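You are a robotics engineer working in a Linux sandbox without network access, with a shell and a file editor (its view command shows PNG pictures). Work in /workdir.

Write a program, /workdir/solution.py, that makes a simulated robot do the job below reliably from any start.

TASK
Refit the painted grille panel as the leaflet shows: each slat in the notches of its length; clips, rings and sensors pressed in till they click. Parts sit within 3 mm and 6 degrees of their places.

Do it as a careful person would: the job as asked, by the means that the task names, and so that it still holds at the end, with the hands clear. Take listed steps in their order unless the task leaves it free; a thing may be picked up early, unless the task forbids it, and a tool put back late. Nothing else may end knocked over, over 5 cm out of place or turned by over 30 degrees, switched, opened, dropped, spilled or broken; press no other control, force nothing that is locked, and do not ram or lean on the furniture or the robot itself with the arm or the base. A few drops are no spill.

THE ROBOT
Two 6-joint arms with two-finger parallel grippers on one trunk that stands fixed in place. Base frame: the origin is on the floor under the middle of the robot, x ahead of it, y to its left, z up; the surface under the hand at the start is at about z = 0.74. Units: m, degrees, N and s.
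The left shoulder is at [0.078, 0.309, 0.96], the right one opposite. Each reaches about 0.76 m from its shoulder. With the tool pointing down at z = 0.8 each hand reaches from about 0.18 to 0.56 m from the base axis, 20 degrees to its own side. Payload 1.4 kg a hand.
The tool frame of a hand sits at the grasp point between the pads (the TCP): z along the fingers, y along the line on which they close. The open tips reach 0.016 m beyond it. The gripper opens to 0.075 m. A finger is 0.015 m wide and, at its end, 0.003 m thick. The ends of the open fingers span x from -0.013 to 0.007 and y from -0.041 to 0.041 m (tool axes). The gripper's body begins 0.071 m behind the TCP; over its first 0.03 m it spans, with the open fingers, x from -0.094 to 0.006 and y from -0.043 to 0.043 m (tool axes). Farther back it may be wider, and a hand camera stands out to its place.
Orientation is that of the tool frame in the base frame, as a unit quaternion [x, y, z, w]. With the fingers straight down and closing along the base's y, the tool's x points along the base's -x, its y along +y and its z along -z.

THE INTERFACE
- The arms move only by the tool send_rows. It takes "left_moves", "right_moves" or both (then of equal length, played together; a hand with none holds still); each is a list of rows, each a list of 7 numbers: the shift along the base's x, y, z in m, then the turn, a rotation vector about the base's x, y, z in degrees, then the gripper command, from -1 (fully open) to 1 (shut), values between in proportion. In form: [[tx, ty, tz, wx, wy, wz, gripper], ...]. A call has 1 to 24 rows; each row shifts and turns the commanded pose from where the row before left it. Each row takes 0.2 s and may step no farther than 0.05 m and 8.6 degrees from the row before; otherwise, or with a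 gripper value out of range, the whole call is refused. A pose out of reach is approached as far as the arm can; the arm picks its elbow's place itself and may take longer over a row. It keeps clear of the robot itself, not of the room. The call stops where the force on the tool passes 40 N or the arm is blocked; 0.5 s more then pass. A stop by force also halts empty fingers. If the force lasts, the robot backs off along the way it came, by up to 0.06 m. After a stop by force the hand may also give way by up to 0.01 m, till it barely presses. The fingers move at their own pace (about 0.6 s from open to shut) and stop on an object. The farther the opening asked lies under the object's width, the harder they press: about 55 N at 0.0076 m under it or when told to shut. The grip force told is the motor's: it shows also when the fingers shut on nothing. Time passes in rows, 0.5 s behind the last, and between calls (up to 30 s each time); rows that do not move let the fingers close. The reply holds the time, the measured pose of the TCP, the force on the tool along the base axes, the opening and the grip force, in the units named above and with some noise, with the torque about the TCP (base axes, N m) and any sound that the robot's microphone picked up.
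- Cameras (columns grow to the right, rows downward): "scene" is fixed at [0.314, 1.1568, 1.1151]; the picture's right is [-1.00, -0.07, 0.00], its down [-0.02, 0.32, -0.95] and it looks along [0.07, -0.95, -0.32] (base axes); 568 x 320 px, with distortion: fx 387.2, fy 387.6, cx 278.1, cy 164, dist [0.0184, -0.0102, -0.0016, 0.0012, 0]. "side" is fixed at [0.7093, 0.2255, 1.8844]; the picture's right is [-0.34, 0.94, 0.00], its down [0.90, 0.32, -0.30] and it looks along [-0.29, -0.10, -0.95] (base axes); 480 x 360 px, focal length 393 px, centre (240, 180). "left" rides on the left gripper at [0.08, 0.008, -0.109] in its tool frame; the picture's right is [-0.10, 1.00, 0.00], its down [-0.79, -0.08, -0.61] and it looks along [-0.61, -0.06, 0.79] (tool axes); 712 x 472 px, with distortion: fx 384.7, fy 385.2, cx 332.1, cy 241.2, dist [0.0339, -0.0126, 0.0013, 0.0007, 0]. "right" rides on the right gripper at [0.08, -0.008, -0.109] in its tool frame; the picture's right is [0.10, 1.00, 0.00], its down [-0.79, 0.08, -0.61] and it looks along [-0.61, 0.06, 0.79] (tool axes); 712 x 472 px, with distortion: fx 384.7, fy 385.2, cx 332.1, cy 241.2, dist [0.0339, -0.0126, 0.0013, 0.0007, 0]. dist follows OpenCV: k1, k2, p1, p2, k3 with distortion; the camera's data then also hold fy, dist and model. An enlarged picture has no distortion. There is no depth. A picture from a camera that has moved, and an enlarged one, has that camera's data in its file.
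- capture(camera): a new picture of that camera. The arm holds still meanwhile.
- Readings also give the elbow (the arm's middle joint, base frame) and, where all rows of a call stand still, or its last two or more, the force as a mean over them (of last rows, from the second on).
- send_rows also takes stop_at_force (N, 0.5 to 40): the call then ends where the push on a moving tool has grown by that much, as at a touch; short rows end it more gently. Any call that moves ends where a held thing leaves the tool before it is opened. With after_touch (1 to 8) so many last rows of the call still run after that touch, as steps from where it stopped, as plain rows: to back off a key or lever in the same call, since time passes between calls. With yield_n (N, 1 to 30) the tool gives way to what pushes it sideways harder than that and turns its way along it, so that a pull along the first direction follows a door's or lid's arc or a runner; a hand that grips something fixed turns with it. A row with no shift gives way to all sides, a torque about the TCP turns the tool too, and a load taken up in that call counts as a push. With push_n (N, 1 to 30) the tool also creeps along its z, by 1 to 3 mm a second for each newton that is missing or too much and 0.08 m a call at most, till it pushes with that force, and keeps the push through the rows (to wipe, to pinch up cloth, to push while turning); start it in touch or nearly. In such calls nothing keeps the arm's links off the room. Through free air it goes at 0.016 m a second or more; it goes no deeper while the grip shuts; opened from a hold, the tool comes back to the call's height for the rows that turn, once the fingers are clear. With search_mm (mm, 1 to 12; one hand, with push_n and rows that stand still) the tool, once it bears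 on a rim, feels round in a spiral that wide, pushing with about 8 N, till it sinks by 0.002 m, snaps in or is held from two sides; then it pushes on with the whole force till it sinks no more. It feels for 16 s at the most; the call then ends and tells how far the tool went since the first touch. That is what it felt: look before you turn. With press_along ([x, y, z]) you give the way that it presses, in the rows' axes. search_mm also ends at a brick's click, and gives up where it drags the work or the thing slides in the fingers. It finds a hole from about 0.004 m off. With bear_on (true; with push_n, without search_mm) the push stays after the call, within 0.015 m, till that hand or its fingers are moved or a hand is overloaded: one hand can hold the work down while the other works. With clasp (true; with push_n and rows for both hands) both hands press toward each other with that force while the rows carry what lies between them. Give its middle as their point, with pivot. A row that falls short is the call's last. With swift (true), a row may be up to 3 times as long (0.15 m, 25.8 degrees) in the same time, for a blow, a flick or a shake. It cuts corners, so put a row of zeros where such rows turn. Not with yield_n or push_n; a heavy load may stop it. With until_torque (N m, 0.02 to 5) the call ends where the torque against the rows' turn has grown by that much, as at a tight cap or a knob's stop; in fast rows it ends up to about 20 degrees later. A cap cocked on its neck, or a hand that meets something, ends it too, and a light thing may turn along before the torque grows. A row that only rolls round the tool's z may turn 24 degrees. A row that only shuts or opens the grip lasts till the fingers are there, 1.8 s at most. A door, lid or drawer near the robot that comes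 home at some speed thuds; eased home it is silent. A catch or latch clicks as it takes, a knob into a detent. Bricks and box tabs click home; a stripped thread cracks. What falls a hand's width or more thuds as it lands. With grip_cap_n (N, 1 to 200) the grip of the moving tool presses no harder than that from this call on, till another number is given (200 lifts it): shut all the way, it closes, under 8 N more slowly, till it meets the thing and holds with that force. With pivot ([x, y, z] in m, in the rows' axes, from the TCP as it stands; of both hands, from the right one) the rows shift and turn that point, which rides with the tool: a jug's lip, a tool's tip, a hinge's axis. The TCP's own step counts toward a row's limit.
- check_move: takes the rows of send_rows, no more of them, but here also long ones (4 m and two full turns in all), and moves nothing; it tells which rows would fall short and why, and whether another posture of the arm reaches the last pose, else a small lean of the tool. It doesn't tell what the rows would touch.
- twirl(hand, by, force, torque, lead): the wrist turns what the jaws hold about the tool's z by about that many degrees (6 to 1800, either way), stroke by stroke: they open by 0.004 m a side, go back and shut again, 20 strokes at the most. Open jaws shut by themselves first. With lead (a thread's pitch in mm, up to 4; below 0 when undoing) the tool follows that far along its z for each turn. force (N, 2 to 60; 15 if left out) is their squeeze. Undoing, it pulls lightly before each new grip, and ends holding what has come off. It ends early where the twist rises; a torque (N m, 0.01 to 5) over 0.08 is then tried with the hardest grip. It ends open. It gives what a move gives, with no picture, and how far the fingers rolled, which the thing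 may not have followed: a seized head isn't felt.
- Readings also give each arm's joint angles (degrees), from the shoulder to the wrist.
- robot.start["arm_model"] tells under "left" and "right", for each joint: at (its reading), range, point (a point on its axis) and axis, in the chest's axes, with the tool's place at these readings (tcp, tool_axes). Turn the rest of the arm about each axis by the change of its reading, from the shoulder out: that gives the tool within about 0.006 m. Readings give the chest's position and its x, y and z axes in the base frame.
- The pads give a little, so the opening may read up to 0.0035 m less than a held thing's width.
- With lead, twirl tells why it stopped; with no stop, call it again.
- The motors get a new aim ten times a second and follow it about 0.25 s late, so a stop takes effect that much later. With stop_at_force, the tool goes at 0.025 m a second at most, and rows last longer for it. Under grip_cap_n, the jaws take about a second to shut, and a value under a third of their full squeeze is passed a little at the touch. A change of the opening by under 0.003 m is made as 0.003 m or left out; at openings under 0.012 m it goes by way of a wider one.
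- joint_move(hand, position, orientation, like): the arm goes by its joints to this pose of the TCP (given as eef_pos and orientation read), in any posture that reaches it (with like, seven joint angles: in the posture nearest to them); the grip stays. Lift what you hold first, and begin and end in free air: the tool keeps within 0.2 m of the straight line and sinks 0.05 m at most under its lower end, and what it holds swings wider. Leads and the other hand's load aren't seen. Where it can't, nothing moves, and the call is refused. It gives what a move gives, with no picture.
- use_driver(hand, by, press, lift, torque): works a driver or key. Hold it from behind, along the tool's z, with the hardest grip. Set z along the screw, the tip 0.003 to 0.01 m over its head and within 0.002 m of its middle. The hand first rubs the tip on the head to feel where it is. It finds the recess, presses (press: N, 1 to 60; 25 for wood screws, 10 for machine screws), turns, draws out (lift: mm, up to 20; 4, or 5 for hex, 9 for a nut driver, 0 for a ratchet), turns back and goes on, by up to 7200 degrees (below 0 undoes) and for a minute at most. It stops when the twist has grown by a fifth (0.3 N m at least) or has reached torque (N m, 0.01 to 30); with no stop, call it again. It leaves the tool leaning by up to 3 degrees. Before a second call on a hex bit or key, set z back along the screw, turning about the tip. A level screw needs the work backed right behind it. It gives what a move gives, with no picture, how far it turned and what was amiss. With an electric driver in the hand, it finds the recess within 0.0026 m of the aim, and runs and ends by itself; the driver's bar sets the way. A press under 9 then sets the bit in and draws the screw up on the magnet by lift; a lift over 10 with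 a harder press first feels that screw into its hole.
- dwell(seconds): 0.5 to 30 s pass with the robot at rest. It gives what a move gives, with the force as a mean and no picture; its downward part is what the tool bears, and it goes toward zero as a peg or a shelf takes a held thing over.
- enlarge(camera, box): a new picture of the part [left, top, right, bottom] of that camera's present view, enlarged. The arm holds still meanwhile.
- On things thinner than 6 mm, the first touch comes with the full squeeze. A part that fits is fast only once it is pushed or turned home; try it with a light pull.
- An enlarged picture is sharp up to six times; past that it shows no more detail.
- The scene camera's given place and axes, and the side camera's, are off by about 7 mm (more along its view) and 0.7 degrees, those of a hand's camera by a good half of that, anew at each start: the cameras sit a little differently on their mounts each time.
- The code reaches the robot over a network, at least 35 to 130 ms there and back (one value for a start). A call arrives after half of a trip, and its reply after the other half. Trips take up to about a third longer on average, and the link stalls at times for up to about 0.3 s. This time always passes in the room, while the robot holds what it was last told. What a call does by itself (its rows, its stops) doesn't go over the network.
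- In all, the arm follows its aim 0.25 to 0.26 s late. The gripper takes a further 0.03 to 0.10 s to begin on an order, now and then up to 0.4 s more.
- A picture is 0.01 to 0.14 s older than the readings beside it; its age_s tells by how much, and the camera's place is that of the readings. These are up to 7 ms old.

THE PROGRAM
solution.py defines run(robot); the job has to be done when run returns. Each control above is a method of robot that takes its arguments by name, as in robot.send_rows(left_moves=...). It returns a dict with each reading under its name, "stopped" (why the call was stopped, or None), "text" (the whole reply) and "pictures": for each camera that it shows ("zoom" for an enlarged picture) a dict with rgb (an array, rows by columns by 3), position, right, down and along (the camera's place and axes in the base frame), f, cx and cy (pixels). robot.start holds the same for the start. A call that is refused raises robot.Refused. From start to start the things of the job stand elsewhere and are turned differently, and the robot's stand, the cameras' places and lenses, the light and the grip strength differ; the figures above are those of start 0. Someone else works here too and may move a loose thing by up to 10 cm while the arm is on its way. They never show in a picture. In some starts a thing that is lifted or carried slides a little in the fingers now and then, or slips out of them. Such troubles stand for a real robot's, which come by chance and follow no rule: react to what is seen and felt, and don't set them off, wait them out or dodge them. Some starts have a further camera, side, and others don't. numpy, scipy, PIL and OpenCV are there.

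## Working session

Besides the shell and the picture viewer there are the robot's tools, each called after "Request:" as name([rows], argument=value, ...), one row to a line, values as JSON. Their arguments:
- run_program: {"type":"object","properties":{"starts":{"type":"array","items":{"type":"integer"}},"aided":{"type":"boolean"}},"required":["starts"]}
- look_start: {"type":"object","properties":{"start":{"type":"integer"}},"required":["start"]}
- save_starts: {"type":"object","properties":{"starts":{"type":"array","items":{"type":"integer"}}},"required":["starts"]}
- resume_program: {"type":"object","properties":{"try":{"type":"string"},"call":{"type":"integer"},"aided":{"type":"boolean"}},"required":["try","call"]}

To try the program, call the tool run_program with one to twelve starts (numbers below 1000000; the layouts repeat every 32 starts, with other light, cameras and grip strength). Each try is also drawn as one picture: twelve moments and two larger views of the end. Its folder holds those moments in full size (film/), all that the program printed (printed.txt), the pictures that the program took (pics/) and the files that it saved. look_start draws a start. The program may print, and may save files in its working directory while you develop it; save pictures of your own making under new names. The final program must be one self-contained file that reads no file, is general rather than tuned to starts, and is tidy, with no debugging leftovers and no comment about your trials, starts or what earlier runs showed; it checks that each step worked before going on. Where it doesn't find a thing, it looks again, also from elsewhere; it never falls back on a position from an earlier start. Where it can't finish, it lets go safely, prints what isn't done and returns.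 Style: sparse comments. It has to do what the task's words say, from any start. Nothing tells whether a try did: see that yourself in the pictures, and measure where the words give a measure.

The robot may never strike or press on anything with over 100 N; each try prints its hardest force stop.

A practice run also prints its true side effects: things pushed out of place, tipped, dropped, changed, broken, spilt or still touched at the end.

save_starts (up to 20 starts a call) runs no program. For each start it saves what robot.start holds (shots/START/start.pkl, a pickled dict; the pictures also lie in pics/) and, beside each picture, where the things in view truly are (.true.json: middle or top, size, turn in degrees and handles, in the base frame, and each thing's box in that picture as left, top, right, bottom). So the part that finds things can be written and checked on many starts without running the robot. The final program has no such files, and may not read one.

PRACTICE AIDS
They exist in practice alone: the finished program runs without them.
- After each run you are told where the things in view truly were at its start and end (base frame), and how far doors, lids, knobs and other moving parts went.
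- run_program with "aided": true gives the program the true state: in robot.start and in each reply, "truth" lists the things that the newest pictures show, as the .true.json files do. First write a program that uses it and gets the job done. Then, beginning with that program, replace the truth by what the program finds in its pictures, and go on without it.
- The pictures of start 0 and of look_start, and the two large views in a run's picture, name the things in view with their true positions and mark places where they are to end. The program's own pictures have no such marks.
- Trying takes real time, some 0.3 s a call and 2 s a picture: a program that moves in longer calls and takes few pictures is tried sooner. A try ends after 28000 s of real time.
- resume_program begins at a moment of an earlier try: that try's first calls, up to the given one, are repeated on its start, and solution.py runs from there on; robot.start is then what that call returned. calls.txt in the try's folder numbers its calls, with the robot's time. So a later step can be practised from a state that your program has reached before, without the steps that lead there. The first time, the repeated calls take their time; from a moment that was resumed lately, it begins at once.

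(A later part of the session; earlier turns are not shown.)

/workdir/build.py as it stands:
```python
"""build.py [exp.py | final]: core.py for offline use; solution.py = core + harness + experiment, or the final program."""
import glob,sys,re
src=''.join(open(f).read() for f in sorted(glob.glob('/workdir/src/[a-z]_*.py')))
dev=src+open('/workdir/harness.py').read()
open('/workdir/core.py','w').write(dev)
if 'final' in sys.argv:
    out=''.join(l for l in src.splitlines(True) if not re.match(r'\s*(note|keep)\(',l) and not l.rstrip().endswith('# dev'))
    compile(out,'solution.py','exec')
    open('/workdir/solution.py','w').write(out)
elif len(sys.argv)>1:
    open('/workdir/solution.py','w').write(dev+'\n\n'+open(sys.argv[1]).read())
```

Request:
run_program(starts=[320,321,322,323,324,325,326,327,328,329,330,331])

```text
start 320: the program ran to its end; ended at 1080 s after 633 calls; force stops 0; side effects: none; picture: runs/027_start320/film.png
truly, at the start (base frame, m): shortest slat middle [0.324, 0.035, 0.751], turned -92.0 degrees; short slat middle [0.247, 0.34, 0.751], turned -87.0 degrees; long slat middle [0.273, 0.088, 0.751], turned -82.0 degrees; longest slat middle [0.329, 0.337, 0.751], turned -95.0 degrees; side trim middle [0.305, 0.647, 0.748], turned -94.0 degrees; fog light middle [0.526, 0.501, 0.757], turned 80.0 degrees; side trim middle [0.367, -0.111, 0.748], turned -84.0 degrees; fog light middle [0.533, -0.104, 0.757], turned 120.0 degrees; fog light ring middle [0.369, 0.512, 0.747], turned 160.0 degrees; fog light ring middle [0.558, -0.294, 0.747], turned -130.0 degrees; parking sensor middle [0.444, 0.494, 0.753], turned 25.0 degrees; parking sensor middle [0.601, 0.463, 0.753], turned 101.0 degrees; push clip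 middle [0.443, -0.295, 0.749], turned 96.0 degrees; push clip middle [0.607, 0.116, 0.749], turned 87.0 degrees; push clip middle [0.379, -0.156, 0.749], turned -11.0 degrees; push clip middle [0.341, -0.211, 0.749], turned 81.0 degrees
truly, at the end (base frame, m): shortest slat middle [0.441, 0.202, 0.771], turned -90.0 degrees; short slat middle [0.467, 0.202, 0.771], turned 91.0 degrees; long slat middle [0.493, 0.202, 0.771], turned -90.0 degrees; longest slat middle [0.519, 0.202, 0.771], turned 90.0 degrees; side trim middle [0.48, 0.311, 0.778], turned -76.0 degrees; fog light middle [0.501, 0.383, 0.771], turned -150.0 degrees; side trim middle [0.482, 0.091, 0.778], turned -104.0 degrees; fog light middle [0.503, 0.021, 0.771], turned 162.0 degrees; fog light ring middle [0.501, 0.382, 0.777], turned -158.0 degrees; fog light ring middle [0.503, 0.02, 0.777], turned -99.0 degrees; parking sensor middle [0.437, 0.035, 0.767], turned 47.0 degrees; parking sensor middle [0.435, 0.367, 0.767], turned 103.0 degrees; push clip middle [0.424, 0.105, 0.776], turned -179.0 degrees; push clip middle [0.422, 0.297, 0.776], turned -168.0 degrees; push clip middle [0.536, 0.326, 0.776], turned 160.0 degrees; push clip middle [0.538, 0.077, 0.776], turned -179.0 degrees
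Trying again: a push clip isn't where it was.
Trying again: a push clip can't be reached as planned.
Trying again: a push clip was put back.

start 321: the program ran to its end; ended at 1017 s after 616 calls; force stops 0; side effects: none; picture: runs/027_start321/film.png
truly, at the start (base frame, m): shortest slat middle [0.357, -0.069, 0.751], turned -94.0 degrees; short slat middle [0.313, 0.195, 0.751], turned -90.0 degrees; long slat middle [0.314, -0.07, 0.751], turned -86.0 degrees; longest slat middle [0.381, 0.199, 0.751], turned 80.0 degrees; side trim middle [0.454, 0.422, 0.748], turned 161.0 degrees; fog light middle [0.691, 0.403, 0.757], turned 78.0 degrees; side trim middle [0.463, -0.209, 0.748], turned -80.0 degrees; fog light middle [0.646, -0.118, 0.757], turned 179.0 degrees; fog light ring middle [0.533, 0.587, 0.747], turned 144.0 degrees; fog light ring middle [0.443, -0.417, 0.747], turned 172.0 degrees; parking sensor middle [0.621, 0.483, 0.753], turned -68.0 degrees; parking sensor middle [0.389, 0.496, 0.753], turned 68.0 degrees; push clip middle [0.398, -0.12, 0.749], turned -114.0 degrees; push clip middle [0.643, -0.171, 0.749], turned -174.0 degrees; push clip middle [0.557, -0.361, 0.749], turned -149.0 degrees; push clip middle [0.345, -0.258, 0.749], turned -147.0 degrees
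truly, at the end (base frame, m): shortest slat middle [0.491, 0.101, 0.771], turned -90.0 degrees; short slat middle [0.517, 0.101, 0.771], turned -90.0 degrees; long slat middle [0.542, 0.101, 0.771], turned -89.0 degrees; longest slat middle [0.569, 0.102, 0.771], turned 91.0 degrees; side trim middle [0.53, 0.211, 0.778], turned 104.0 degrees; fog light middle [0.55, 0.281, 0.771], turned 40.0 degrees; side trim middle [0.532, -0.009, 0.778], turned -104.0 degrees; fog light middle [0.554, -0.08, 0.771], turned 160.0 degrees; fog light ring middle [0.55, 0.282, 0.777], turned 124.0 degrees; fog light ring middle [0.554, -0.08, 0.777], turned -167.0 degrees; parking sensor middle [0.487, -0.066, 0.767], turned -78.0 degrees; parking sensor middle [0.484, 0.266, 0.767], turned 68.0 degrees; push clip middle [0.474, 0.004, 0.776], turned -167.0 degrees; push clip middle [0.588, -0.023, 0.776], turned 145.0 degrees; push clip middle [0.586, 0.225, 0.776], turned 170.0 degrees; push clip middle [0.472, 0.196, 0.776], turned -179.0 degrees
Trying again: a fog light can't be put in place with this hold.
Trying again: a fog light was put back.
Trying again: a fog light can't be put in place with this hold.
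Trying again: a fog light was put back.

start 322: the program ran to its end; ended at 1188 s after 697 calls; force stops 0; side effects: none; picture: runs/027_start322/film.png
truly, at the start (base frame, m): shortest slat middle [0.315, 0.131, 0.751], turned -88.0 degrees; short slat middle [0.257, 0.38, 0.751], turned -101.0 degrees; long slat middle [0.276, 0.022, 0.751], turned -85.0 degrees; longest slat middle [0.35, 0.383, 0.751], turned -87.0 degrees; side trim middle [0.376, 0.61, 0.748], turned 4.0 degrees; fog light middle [0.574, 0.525, 0.757], turned 93.0 degrees; side trim middle [0.577, -0.249, 0.748], turned -70.0 degrees; fog light middle [0.617, 0.31, 0.757], turned 142.0 degrees; fog light ring middle [0.483, 0.575, 0.747], turned -165.0 degrees; fog light ring middle [0.67, 0.021, 0.747], turned -93.0 degrees; parking sensor middle [0.539, 0.721, 0.753], turned -67.0 degrees; parking sensor middle [0.454, 0.663, 0.753], turned -72.0 degrees; push clip middle [0.377, 0.041, 0.749], turned -160.0 degrees; push clip middle [0.594, 0.045, 0.749], turned -137.0 degrees; push clip middle [0.368, 0.11, 0.749], turned 178.0 degrees; push clip middle [0.688, -0.107, 0.749], turned -15.0 degrees
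truly, at the end (base frame, m): shortest slat middle [0.441, 0.248, 0.771], turned 91.0 degrees; short slat middle [0.467, 0.249, 0.771], turned -89.0 degrees; long slat middle [0.493, 0.249, 0.771], turned 91.0 degrees; longest slat middle [0.519, 0.249, 0.771], turned -89.0 degrees; side trim middle [0.479, 0.359, 0.778], turned -75.0 degrees; fog light middle [0.5, 0.431, 0.771], turned 74.0 degrees; side trim middle [0.481, 0.139, 0.778], turned -104.0 degrees; fog light middle [0.504, 0.069, 0.771], turned 147.0 degrees; fog light ring middle [0.5, 0.431, 0.777], turned 151.0 degrees; fog light ring middle [0.504, 0.069, 0.777], turned -123.0 degrees; parking sensor middle [0.438, 0.083, 0.767], turned -103.0 degrees; parking sensor middle [0.434, 0.415, 0.767], turned 67.0 degrees; push clip middle [0.422, 0.344, 0.776], turned -112.0 degrees; push clip middle [0.538, 0.126, 0.776], turned 140.0 degrees; push clip middle [0.535, 0.374, 0.776], turned -170.0 degrees; push clip middle [0.424, 0.153, 0.776], turned -179.0 degrees
Trying again: a push clip was put back.
Trying again: a push clip can't be put in place with this hold.
Trying again: a push clip was put back.
Trying again: a parking sensor can't be put in place with this hold.
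Trying again: a parking sensor was put back.

start 323: the program ran to its end; ended at 1033 s after 629 calls; force stops 0; side effects: none; picture: runs/027_start323/film.png
truly, at the start (base frame, m): shortest slat middle [0.358, -0.236, 0.751], turned 172.0 degrees; short slat middle [0.248, 0.105, 0.751], turned -84.0 degrees; long slat middle [0.351, 0.088, 0.751], turned -83.0 degrees; longest slat middle [0.357, 0.377, 0.751], turned 13.0 degrees; side trim middle [0.647, 0.514, 0.748], turned 119.0 degrees; fog light middle [0.617, 0.293, 0.757], turned 179.0 degrees; side trim middle [0.704, -0.275, 0.748], turned 43.0 degrees; fog light middle [0.613, 0.054, 0.757], turned -176.0 degrees; fog light ring middle [0.734, 0.392, 0.747], turned -111.0 degrees; fog light ring middle [0.569, -0.223, 0.747], turned -94.0 degrees; parking sensor middle [0.418, 0.469, 0.753], turned 91.0 degrees; parking sensor middle [0.351, 0.484, 0.753], turned -21.0 degrees; push clip middle [0.564, -0.412, 0.749], turned -106.0 degrees; push clip middle [0.266, -0.301, 0.749], turned -164.0 degrees; push clip middle [0.369, -0.084, 0.749], turned -151.0 degrees; push clip middle [0.307, -0.342, 0.749], turned 159.0 degrees
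truly, at the end (base frame, m): shortest slat middle [0.441, 0.098, 0.771], turned -89.0 degrees; short slat middle [0.467, 0.099, 0.771], turned -89.0 degrees; long slat middle [0.492, 0.099, 0.771], turned -89.0 degrees; longest slat middle [0.518, 0.1, 0.771], turned -89.0 degrees; side trim middle [0.479, 0.21, 0.778], turned 105.0 degrees; fog light middle [0.499, 0.28, 0.771], turned -179.0 degrees; side trim middle [0.481, -0.011, 0.778], turned 77.0 degrees; fog light middle [0.504, -0.082, 0.771], turned 146.0 degrees; fog light ring middle [0.5, 0.28, 0.777], turned -105.0 degrees; fog light ring middle [0.504, -0.082, 0.777], turned -84.0 degrees; parking sensor middle [0.438, -0.067, 0.767], turned 152.0 degrees; parking sensor middle [0.434, 0.265, 0.767], turned -22.0 degrees; push clip middle [0.424, 0.003, 0.776], turned 160.0 degrees; push clip middle [0.422, 0.194, 0.776], turned -177.0 degrees; push clip middle [0.535, 0.224, 0.776], turned 124.0 degrees; push clip middle [0.538, -0.024, 0.776], turned -79.0 degrees
Trying again: a shortest slat lies askew in the fingers.
Trying again: a shortest slat was put back.
Trying again: a push clip can't be reached as planned.

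start 324: the program ran to its end; ended at 916 s after 547 calls; force stops 0; side effects: none; picture: runs/027_start324/film.png
truly, at the start (base frame, m): shortest slat middle [0.291, -0.039, 0.751], turned -82.0 degrees; short slat middle [0.212, 0.177, 0.751], turned -84.0 degrees; long slat middle [0.224, -0.106, 0.751], turned -96.0 degrees; longest slat middle [0.29, 0.205, 0.751], turned -88.0 degrees; side trim middle [0.261, 0.43, 0.748], turned -78.0 degrees; fog light middle [0.386, 0.493, 0.757], turned 114.0 degrees; side trim middle [0.342, -0.198, 0.748], turned 95.0 degrees; fog light middle [0.667, -0.177, 0.757], turned 71.0 degrees; fog light ring middle [0.507, 0.427, 0.747], turned -150.0 degrees; fog light ring middle [0.534, -0.21, 0.747], turned 68.0 degrees; parking sensor middle [0.419, 0.393, 0.753], turned 117.0 degrees; parking sensor middle [0.319, 0.528, 0.753], turned 89.0 degrees; push clip middle [0.512, -0.367, 0.749], turned 132.0 degrees; push clip middle [0.232, -0.25, 0.749], turned -59.0 degrees; push clip middle [0.545, -0.051, 0.749], turned 102.0 degrees; push clip middle [0.342, -0.338, 0.749], turned -93.0 degrees
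truly, at the end (base frame, m): shortest slat middle [0.391, 0.1, 0.771], turned -90.0 degrees; short slat middle [0.417, 0.1, 0.771], turned -89.0 degrees; long slat middle [0.444, 0.101, 0.771], turned -89.0 degrees; longest slat middle [0.469, 0.101, 0.771], turned -89.0 degrees; side trim middle [0.429, 0.21, 0.778], turned -75.0 degrees; fog light middle [0.45, 0.281, 0.771], turned 113.0 degrees; side trim middle [0.432, -0.01, 0.778], turned 76.0 degrees; fog light middle [0.454, -0.08, 0.771], turned 74.0 degrees; fog light ring middle [0.45, 0.282, 0.777], turned -149.0 degrees; fog light ring middle [0.454, -0.08, 0.777], turned 9.0 degrees; parking sensor middle [0.384, 0.266, 0.767], turned 119.0 degrees; parking sensor middle [0.388, -0.066, 0.767], turned -61.0 degrees; push clip middle [0.372, 0.196, 0.776], turned 159.0 degrees; push clip middle [0.485, 0.226, 0.776], turned 179.0 degrees; push clip middle [0.489, -0.023, 0.776], turned -70.0 degrees; push clip middle [0.374, 0.004, 0.776], turned 100.0 degrees

start 325: the program ran to its end; ended at 996 s after 592 calls; force stops 0; side effects: none; picture: runs/027_start325/film.png
truly, at the start (base frame, m): shortest slat middle [0.285, -0.04, 0.751], turned -90.0 degrees; short slat middle [0.213, 0.2, 0.751], turned -91.0 degrees; long slat middle [0.223, -0.035, 0.751], turned -78.0 degrees; longest slat middle [0.275, 0.234, 0.751], turned 88.0 degrees; side trim middle [0.377, 0.599, 0.748], turned -108.0 degrees; fog light middle [0.249, 0.498, 0.757], turned -114.0 degrees; side trim middle [0.326, -0.148, 0.748], turned -180.0 degrees; fog light middle [0.366, -0.409, 0.757], turned 160.0 degrees; fog light ring middle [0.439, 0.405, 0.747], turned 41.0 degrees; fog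 light ring middle [0.644, -0.298, 0.747], turned -72.0 degrees; parking sensor middle [0.492, 0.504, 0.753], turned -136.0 degrees; parking sensor middle [0.571, 0.398, 0.753], turned -12.0 degrees; push clip middle [0.458, -0.216, 0.749], turned -54.0 degrees; push clip middle [0.287, -0.306, 0.749], turned -9.0 degrees; push clip middle [0.567, -0.178, 0.749], turned -123.0 degrees; push clip middle [0.577, -0.045, 0.749], turned 41.0 degrees
truly, at the end (base frame, m): shortest slat middle [0.391, 0.101, 0.771], turned -89.0 degrees; short slat middle [0.417, 0.101, 0.771], turned -89.0 degrees; long slat middle [0.443, 0.1, 0.771], turned -89.0 degrees; longest slat middle [0.469, 0.102, 0.771], turned 91.0 degrees; side trim middle [0.43, 0.211, 0.778], turned -75.0 degrees; fog light middle [0.45, 0.282, 0.771], turned -113.0 degrees; side trim middle [0.432, -0.009, 0.778], turned 77.0 degrees; fog light middle [0.454, -0.081, 0.771], turned 160.0 degrees; fog light ring middle [0.45, 0.282, 0.777], turned 45.0 degrees; fog light ring middle [0.454, -0.08, 0.777], turned -70.0 degrees; parking sensor middle [0.388, -0.066, 0.767], turned -133.0 degrees; parking sensor middle [0.385, 0.266, 0.767], turned -114.0 degrees; push clip middle [0.372, 0.196, 0.776], turned -147.0 degrees; push clip middle [0.486, 0.225, 0.776], turned -145.0 degrees; push clip middle [0.488, -0.023, 0.776], turned 163.0 degrees; push clip middle [0.374, 0.004, 0.776], turned 159.0 degrees

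start 326: the program ran to its end; ended at 1061 s after 604 calls; force stops 0; side effects: none; picture: runs/027_start326/film.png
truly, at the start (base frame, m): shortest slat middle [0.36, -0.017, 0.751], turned -98.0 degrees; short slat middle [0.368, 0.263, 0.751], turned -88.0 degrees; long slat middle [0.425, 0.037, 0.751], turned -93.0 degrees; longest slat middle [0.295, 0.217, 0.751], turned -88.0 degrees; side trim middle [0.415, 0.609, 0.748], turned -150.0 degrees; fog light middle [0.446, 0.43, 0.757], turned 105.0 degrees; side trim middle [0.499, -0.182, 0.748], turned 92.0 degrees; fog light middle [0.656, 0.107, 0.757], turned -27.0 degrees; fog light ring middle [0.574, 0.56, 0.747], turned 39.0 degrees; fog light ring middle [0.687, -0.198, 0.747], turned -80.0 degrees; parking sensor middle [0.361, 0.423, 0.753], turned -127.0 degrees; parking sensor middle [0.414, 0.319, 0.753], turned 127.0 degrees; push clip middle [0.337, -0.154, 0.749], turned -19.0 degrees; push clip middle [0.415, -0.253, 0.749], turned -102.0 degrees; push clip middle [0.32, -0.239, 0.749], turned -117.0 degrees; push clip middle [0.67, -0.027, 0.749], turned 127.0 degrees
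truly, at the end (base frame, m): shortest slat middle [0.492, 0.151, 0.771], turned -90.0 degrees; short slat middle [0.517, 0.151, 0.771], turned 91.0 degrees; long slat middle [0.543, 0.152, 0.771], turned -89.0 degrees; longest slat middle [0.569, 0.151, 0.771], turned 91.0 degrees; side trim middle [0.53, 0.261, 0.778], turned 104.0 degrees; fog light middle [0.551, 0.331, 0.771], turned -156.0 degrees; side trim middle [0.531, 0.041, 0.778], turned 76.0 degrees; fog light middle [0.553, -0.03, 0.771], turned -9.0 degrees; fog light ring middle [0.551, 0.332, 0.777], turned 10.0 degrees; fog light ring middle [0.553, -0.03, 0.777], turned -76.0 degrees; parking sensor middle [0.485, 0.317, 0.767], turned -147.0 degrees; parking sensor middle [0.487, -0.015, 0.767], turned -163.0 degrees; push clip middle [0.588, 0.027, 0.776], turned -167.0 degrees; push clip middle [0.474, 0.055, 0.776], turned -180.0 degrees; push clip middle [0.472, 0.246, 0.776], turned -156.0 degrees
Trying again: a push clip can't be reached as planned.
Trying again: a push clip can't be reached as planned.
Trying again: a push clip was put back.
Trying again: a parking sensor can't be put in place with this hold.
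Trying again: a parking sensor was put back.

start 327: the program ran to its end; ended at 1140 s after 672 calls; force stops 0; side effects: none; picture: runs/027_start327/film.png
truly, at the start (base frame, m): shortest slat middle [0.347, -0.038, 0.751], turned -90.0 degrees; short slat middle [0.347, 0.247, 0.751], turned -83.0 degrees; long slat middle [0.309, -0.026, 0.751], turned -95.0 degrees; longest slat middle [0.406, 0.229, 0.751], turned -92.0 degrees; side trim middle [0.347, 0.466, 0.748], turned 165.0 degrees; fog light middle [0.498, 0.536, 0.757], turned -85.0 degrees; side trim middle [0.384, -0.238, 0.748], turned 173.0 degrees; fog light middle [0.67, -0.026, 0.757], turned 94.0 degrees; fog light ring middle [0.664, 0.199, 0.747], turned -87.0 degrees; fog light ring middle [0.493, -0.387, 0.747], turned 164.0 degrees; parking sensor middle [0.636, 0.562, 0.753], turned -128.0 degrees; parking sensor middle [0.654, 0.314, 0.753], turned 33.0 degrees; push clip middle [0.607, -0.244, 0.749], turned 176.0 degrees; push clip middle [0.663, -0.084, 0.749], turned -140.0 degrees; push clip middle [0.579, -0.147, 0.75], turned -50.0 degrees; push clip middle [0.5, -0.23, 0.749], turned 134.0 degrees
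truly, at the end (base frame, m): shortest slat middle [0.491, 0.099, 0.771], turned -89.0 degrees; short slat middle [0.517, 0.099, 0.771], turned -90.0 degrees; long slat middle [0.543, 0.1, 0.771], turned -89.0 degrees; longest slat middle [0.569, 0.1, 0.771], turned -90.0 degrees; side trim middle [0.529, 0.209, 0.778], turned 104.0 degrees; fog light middle [0.55, 0.281, 0.771], turned -114.0 degrees; side trim middle [0.532, -0.011, 0.778], turned 77.0 degrees; fog light middle [0.554, -0.082, 0.771], turned 135.0 degrees; fog light ring middle [0.55, 0.281, 0.777], turned -85.0 degrees; fog light ring middle [0.554, -0.081, 0.777], turned -174.0 degrees; parking sensor middle [0.484, 0.265, 0.767], turned -157.0 degrees; parking sensor middle [0.488, -0.067, 0.767], turned 34.0 degrees; push clip middle [0.586, 0.224, 0.776], turned -116.0 degrees; push clip middle [0.472, 0.194, 0.776], turned 172.0 degrees; push clip middle [0.474, 0.003, 0.776], turned 106.0 degrees; push clip middle [0.588, -0.024, 0.776], turned -160.0 degrees
Trying again: a side trim slipped out of the fingers.
Trying again: a push clip isn't where it was.
Trying again: a fog light wasn't gripped.
Trying again: a fog light was put back.

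start 328: the program ran to its end; ended at 1156 s after 661 calls; force stops 0; side effects: none; picture: runs/027_start328/film.png
truly, at the start (base frame, m): shortest slat middle [0.414, 0.015, 0.751], turned -90.0 degrees; short slat middle [0.328, 0.308, 0.751], turned -87.0 degrees; long slat middle [0.32, 0.02, 0.751], turned -84.0 degrees; longest slat middle [0.384, 0.307, 0.751], turned -100.0 degrees; side trim middle [0.488, 0.505, 0.748], turned -92.0 degrees; fog light middle [0.361, 0.553, 0.757], turned 60.0 degrees; side trim middle [0.369, -0.114, 0.748], turned 0.0 degrees; fog light middle [0.674, -0.163, 0.757], turned 96.0 degrees; fog light ring middle [0.755, 0.365, 0.747], turned -133.0 degrees; fog light ring middle [0.346, -0.303, 0.747], turned -161.0 degrees; parking sensor middle [0.64, 0.489, 0.753], turned -52.0 degrees; parking sensor middle [0.491, 0.665, 0.753], turned -165.0 degrees; push clip middle [0.533, -0.176, 0.749], turned 131.0 degrees; push clip middle [0.425, -0.323, 0.749], turned 71.0 degrees; push clip middle [0.525, -0.289, 0.749], turned 91.0 degrees; push clip middle [0.647, 0.019, 0.749], turned -161.0 degrees
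truly, at the end (base frame, m): shortest slat middle [0.491, 0.151, 0.771], turned -89.0 degrees; short slat middle [0.517, 0.151, 0.771], turned 91.0 degrees; long slat middle [0.543, 0.152, 0.771], turned -89.0 degrees; longest slat middle [0.569, 0.152, 0.771], turned 91.0 degrees; side trim middle [0.529, 0.261, 0.778], turned -75.0 degrees; fog light middle [0.549, 0.331, 0.771], turned 129.0 degrees; side trim middle [0.532, 0.041, 0.778], turned 77.0 degrees; fog light middle [0.554, -0.03, 0.771], turned 86.0 degrees; fog light ring middle [0.55, 0.332, 0.777], turned -5.0 degrees; fog light ring middle [0.554, -0.03, 0.777], turned -135.0 degrees; parking sensor middle [0.484, 0.316, 0.767], turned -62.0 degrees; parking sensor middle [0.488, -0.016, 0.767], turned 177.0 degrees; push clip middle [0.585, 0.276, 0.776], turned -158.0 degrees; push clip middle [0.474, 0.054, 0.776], turned -177.0 degrees; push clip middle [0.589, 0.027, 0.776], turned -177.0 degrees; push clip middle [0.472, 0.246, 0.776], turned 127.0 degrees
Trying again: a short slat isn't in its seat.
Trying again: a push clip was put back.
Trying again: a fog light ring can't be reached as planned.
Trying again: a fog light ring was put back.

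start 329: the program ran to its end; ended at 1113 s after 634 calls; force stops 0; side effects: none; picture: runs/027_start329/film.png
truly, at the start (base frame, m): shortest slat middle [0.287, 0.063, 0.751], turned -91.0 degrees; short slat middle [0.321, 0.249, 0.751], turned -91.0 degrees; long slat middle [0.23, 0.003, 0.751], turned -81.0 degrees; longest slat middle [0.259, 0.328, 0.751], turned -84.0 degrees; side trim middle [0.254, 0.501, 0.748], turned -97.0 degrees; fog light middle [0.367, 0.578, 0.757], turned -11.0 degrees; side trim middle [0.251, -0.239, 0.748], turned 39.0 degrees; fog light middle [0.346, -0.103, 0.757], turned -23.0 degrees; fog light ring middle [0.516, 0.559, 0.747], turned -2.0 degrees; fog light ring middle [0.497, -0.093, 0.747], turned -99.0 degrees; parking sensor middle [0.473, 0.498, 0.753], turned -98.0 degrees; parking sensor middle [0.245, 0.603, 0.753], turned -105.0 degrees; push clip middle [0.586, -0.181, 0.749], turned 18.0 degrees; push clip middle [0.425, -0.119, 0.749], turned -17.0 degrees; push clip middle [0.35, -0.263, 0.749], turned 144.0 degrees; push clip middle [0.6, -0.054, 0.749], turned -92.0 degrees
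truly, at the end (base frame, m): shortest slat middle [0.392, 0.199, 0.771], turned -89.0 degrees; short slat middle [0.418, 0.199, 0.771], turned -89.0 degrees; long slat middle [0.444, 0.2, 0.771], turned -90.0 degrees; longest slat middle [0.469, 0.199, 0.771], turned 90.0 degrees; side trim middle [0.43, 0.309, 0.778], turned -76.0 degrees; fog light middle [0.454, 0.018, 0.771], turned 0.0 degrees; side trim middle [0.432, 0.089, 0.778], turned 77.0 degrees; fog light middle [0.45, 0.38, 0.771], turned -22.0 degrees; fog light ring middle [0.45, 0.38, 0.777], turned -132.0 degrees; fog light ring middle [0.454, 0.018, 0.777], turned -20.0 degrees; parking sensor middle [0.384, 0.365, 0.767], turned -96.0 degrees; parking sensor middle [0.388, 0.033, 0.767], turned -105.0 degrees; push clip middle [0.374, 0.103, 0.776], turned 160.0 degrees; push clip middle [0.372, 0.294, 0.776], turned 127.0 degrees; push clip middle [0.488, 0.075, 0.776], turned -180.0 degrees; push clip middle [0.486, 0.324, 0.776], turned 170.0 degrees
Trying again: a side trim won't go in.
Trying again: a side trim was put back.

start 330: the program ran to its end; ended at 1209 s after 712 calls; force stops 0; side effects: none; picture: runs/027_start330/film.png
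truly, at the start (base frame, m): shortest slat middle [0.381, -0.033, 0.751], turned -92.0 degrees; short slat middle [0.353, 0.282, 0.751], turned 87.0 degrees; long slat middle [0.301, 0.096, 0.751], turned -85.0 degrees; longest slat middle [0.385, 0.29, 0.751], turned -90.0 degrees; side trim middle [0.642, 0.574, 0.748], turned 15.0 degrees; fog light middle [0.426, 0.512, 0.757], turned 118.0 degrees; side trim middle [0.327, -0.224, 0.748], turned 19.0 degrees; fog light middle [0.731, -0.205, 0.757], turned -156.0 degrees; fog light ring middle [0.543, 0.582, 0.747], turned -95.0 degrees; fog light ring middle [0.555, -0.334, 0.747], turned -70.0 degrees; parking sensor middle [0.422, 0.154, 0.753], turned 95.0 degrees; parking sensor middle [0.652, 0.334, 0.753], turned 61.0 degrees; push clip middle [0.425, 0.09, 0.749], turned -99.0 degrees; push clip middle [0.65, 0.057, 0.749], turned -130.0 degrees; push clip middle [0.396, -0.211, 0.749], turned 162.0 degrees; push clip middle [0.491, -0.159, 0.749], turned -123.0 degrees
truly, at the end (base frame, m): shortest slat middle [0.492, 0.151, 0.771], turned -90.0 degrees; short slat middle [0.518, 0.149, 0.771], turned -90.0 degrees; long slat middle [0.544, 0.15, 0.771], turned -90.0 degrees; longest slat middle [0.57, 0.149, 0.771], turned -90.0 degrees; side trim middle [0.531, 0.26, 0.778], turned -76.0 degrees; fog light middle [0.552, 0.331, 0.771], turned -131.0 degrees; side trim middle [0.531, 0.04, 0.778], turned 76.0 degrees; fog light middle [0.553, -0.031, 0.771], turned -161.0 degrees; fog light ring middle [0.552, 0.331, 0.777], turned -123.0 degrees; fog light ring middle [0.553, -0.031, 0.777], turned -38.0 degrees; parking sensor middle [0.486, 0.316, 0.767], turned 96.0 degrees; parking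 sensor middle [0.487, -0.016, 0.767], turned 59.0 degrees; push clip middle [0.588, 0.026, 0.776], turned 148.0 degrees; push clip middle [0.473, 0.246, 0.776], turned -170.0 degrees; push clip middle [0.587, 0.274, 0.776], turned -165.0 degrees; push clip middle [0.474, 0.054, 0.776], turned -144.0 degrees
Trying again: a push clip won't go in.
Trying again: a push clip was put back.
Trying again: a push clip lies askew in the fingers.
Trying again: a push clip was put back.
Trying again: a push clip was put back.

start 331: the program ran to its end; ended at 987 s after 583 calls; force stops 0; side effects: none; picture: runs/027_start331/film.png
truly, at the start (base frame, m): shortest slat middle [0.316, -0.019, 0.751], turned -99.0 degrees; short slat middle [0.275, 0.22, 0.751], turned -81.0 degrees; long slat middle [0.262, -0.028, 0.751], turned -84.0 degrees; longest slat middle [0.346, 0.288, 0.751], turned -88.0 degrees; side trim middle [0.669, 0.459, 0.748], turned -3.0 degrees; fog light middle [0.349, 0.472, 0.757], turned 179.0 degrees; side trim middle [0.391, -0.196, 0.748], turned -75.0 degrees; fog light middle [0.617, 0.123, 0.757], turned 81.0 degrees; fog light ring middle [0.549, 0.537, 0.747], turned 97.0 degrees; fog light ring middle [0.412, -0.397, 0.747], turned 6.0 degrees; parking sensor middle [0.454, 0.417, 0.753], turned -174.0 degrees; parking sensor middle [0.47, 0.508, 0.753], turned 135.0 degrees; push clip middle [0.51, -0.206, 0.749], turned 78.0 degrees; push clip middle [0.267, -0.176, 0.749], turned -96.0 degrees; push clip middle [0.321, -0.303, 0.749], turned -166.0 degrees; push clip middle [0.595, -0.003, 0.749], turned 22.0 degrees
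truly, at the end (base frame, m): shortest slat middle [0.442, 0.101, 0.771], turned -89.0 degrees; short slat middle [0.467, 0.102, 0.771], turned -89.0 degrees; long slat middle [0.493, 0.102, 0.771], turned -89.0 degrees; longest slat middle [0.52, 0.102, 0.771], turned 91.0 degrees; side trim middle [0.479, 0.211, 0.778], turned -76.0 degrees; fog light middle [0.5, 0.282, 0.771], turned -180.0 degrees; side trim middle [0.482, -0.009, 0.778], turned -103.0 degrees; fog light middle [0.504, -0.08, 0.771], turned 72.0 degrees; fog light ring middle [0.5, 0.282, 0.777], turned 24.0 degrees; fog light ring middle [0.504, -0.08, 0.777], turned 123.0 degrees; parking sensor middle [0.434, 0.266, 0.767], turned -174.0 degrees; parking sensor middle [0.438, -0.066, 0.767], turned 105.0 degrees; push clip middle [0.424, 0.005, 0.776], turned 152.0 degrees; push clip middle [0.539, -0.023, 0.776], turned -175.0 degrees; push clip middle [0.422, 0.196, 0.776], turned 170.0 degrees; push clip middle [0.536, 0.226, 0.776], turned 180.0 degrees
Trying again: a push clip can't be reached as planned.
Trying again: a fog light can't be put in place with this hold.
Trying again: a fog light was put back.
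Trying again: a parking sensor can't be put in place with this hold.
Trying again: a parking sensor was put back.
```

```bash
cd /workdir && python3 build.py final && python3 unused.py; wc solution.py; diff solution.py final_027.py && echo same; grep -n "truth\|open(\|pickle" solution.py | head
```

```text
unused ['run']
attrs set()
undefined set()
2485 lines; longest 169 over 140: 19
  2485  16736 127616 solution.py
same
```

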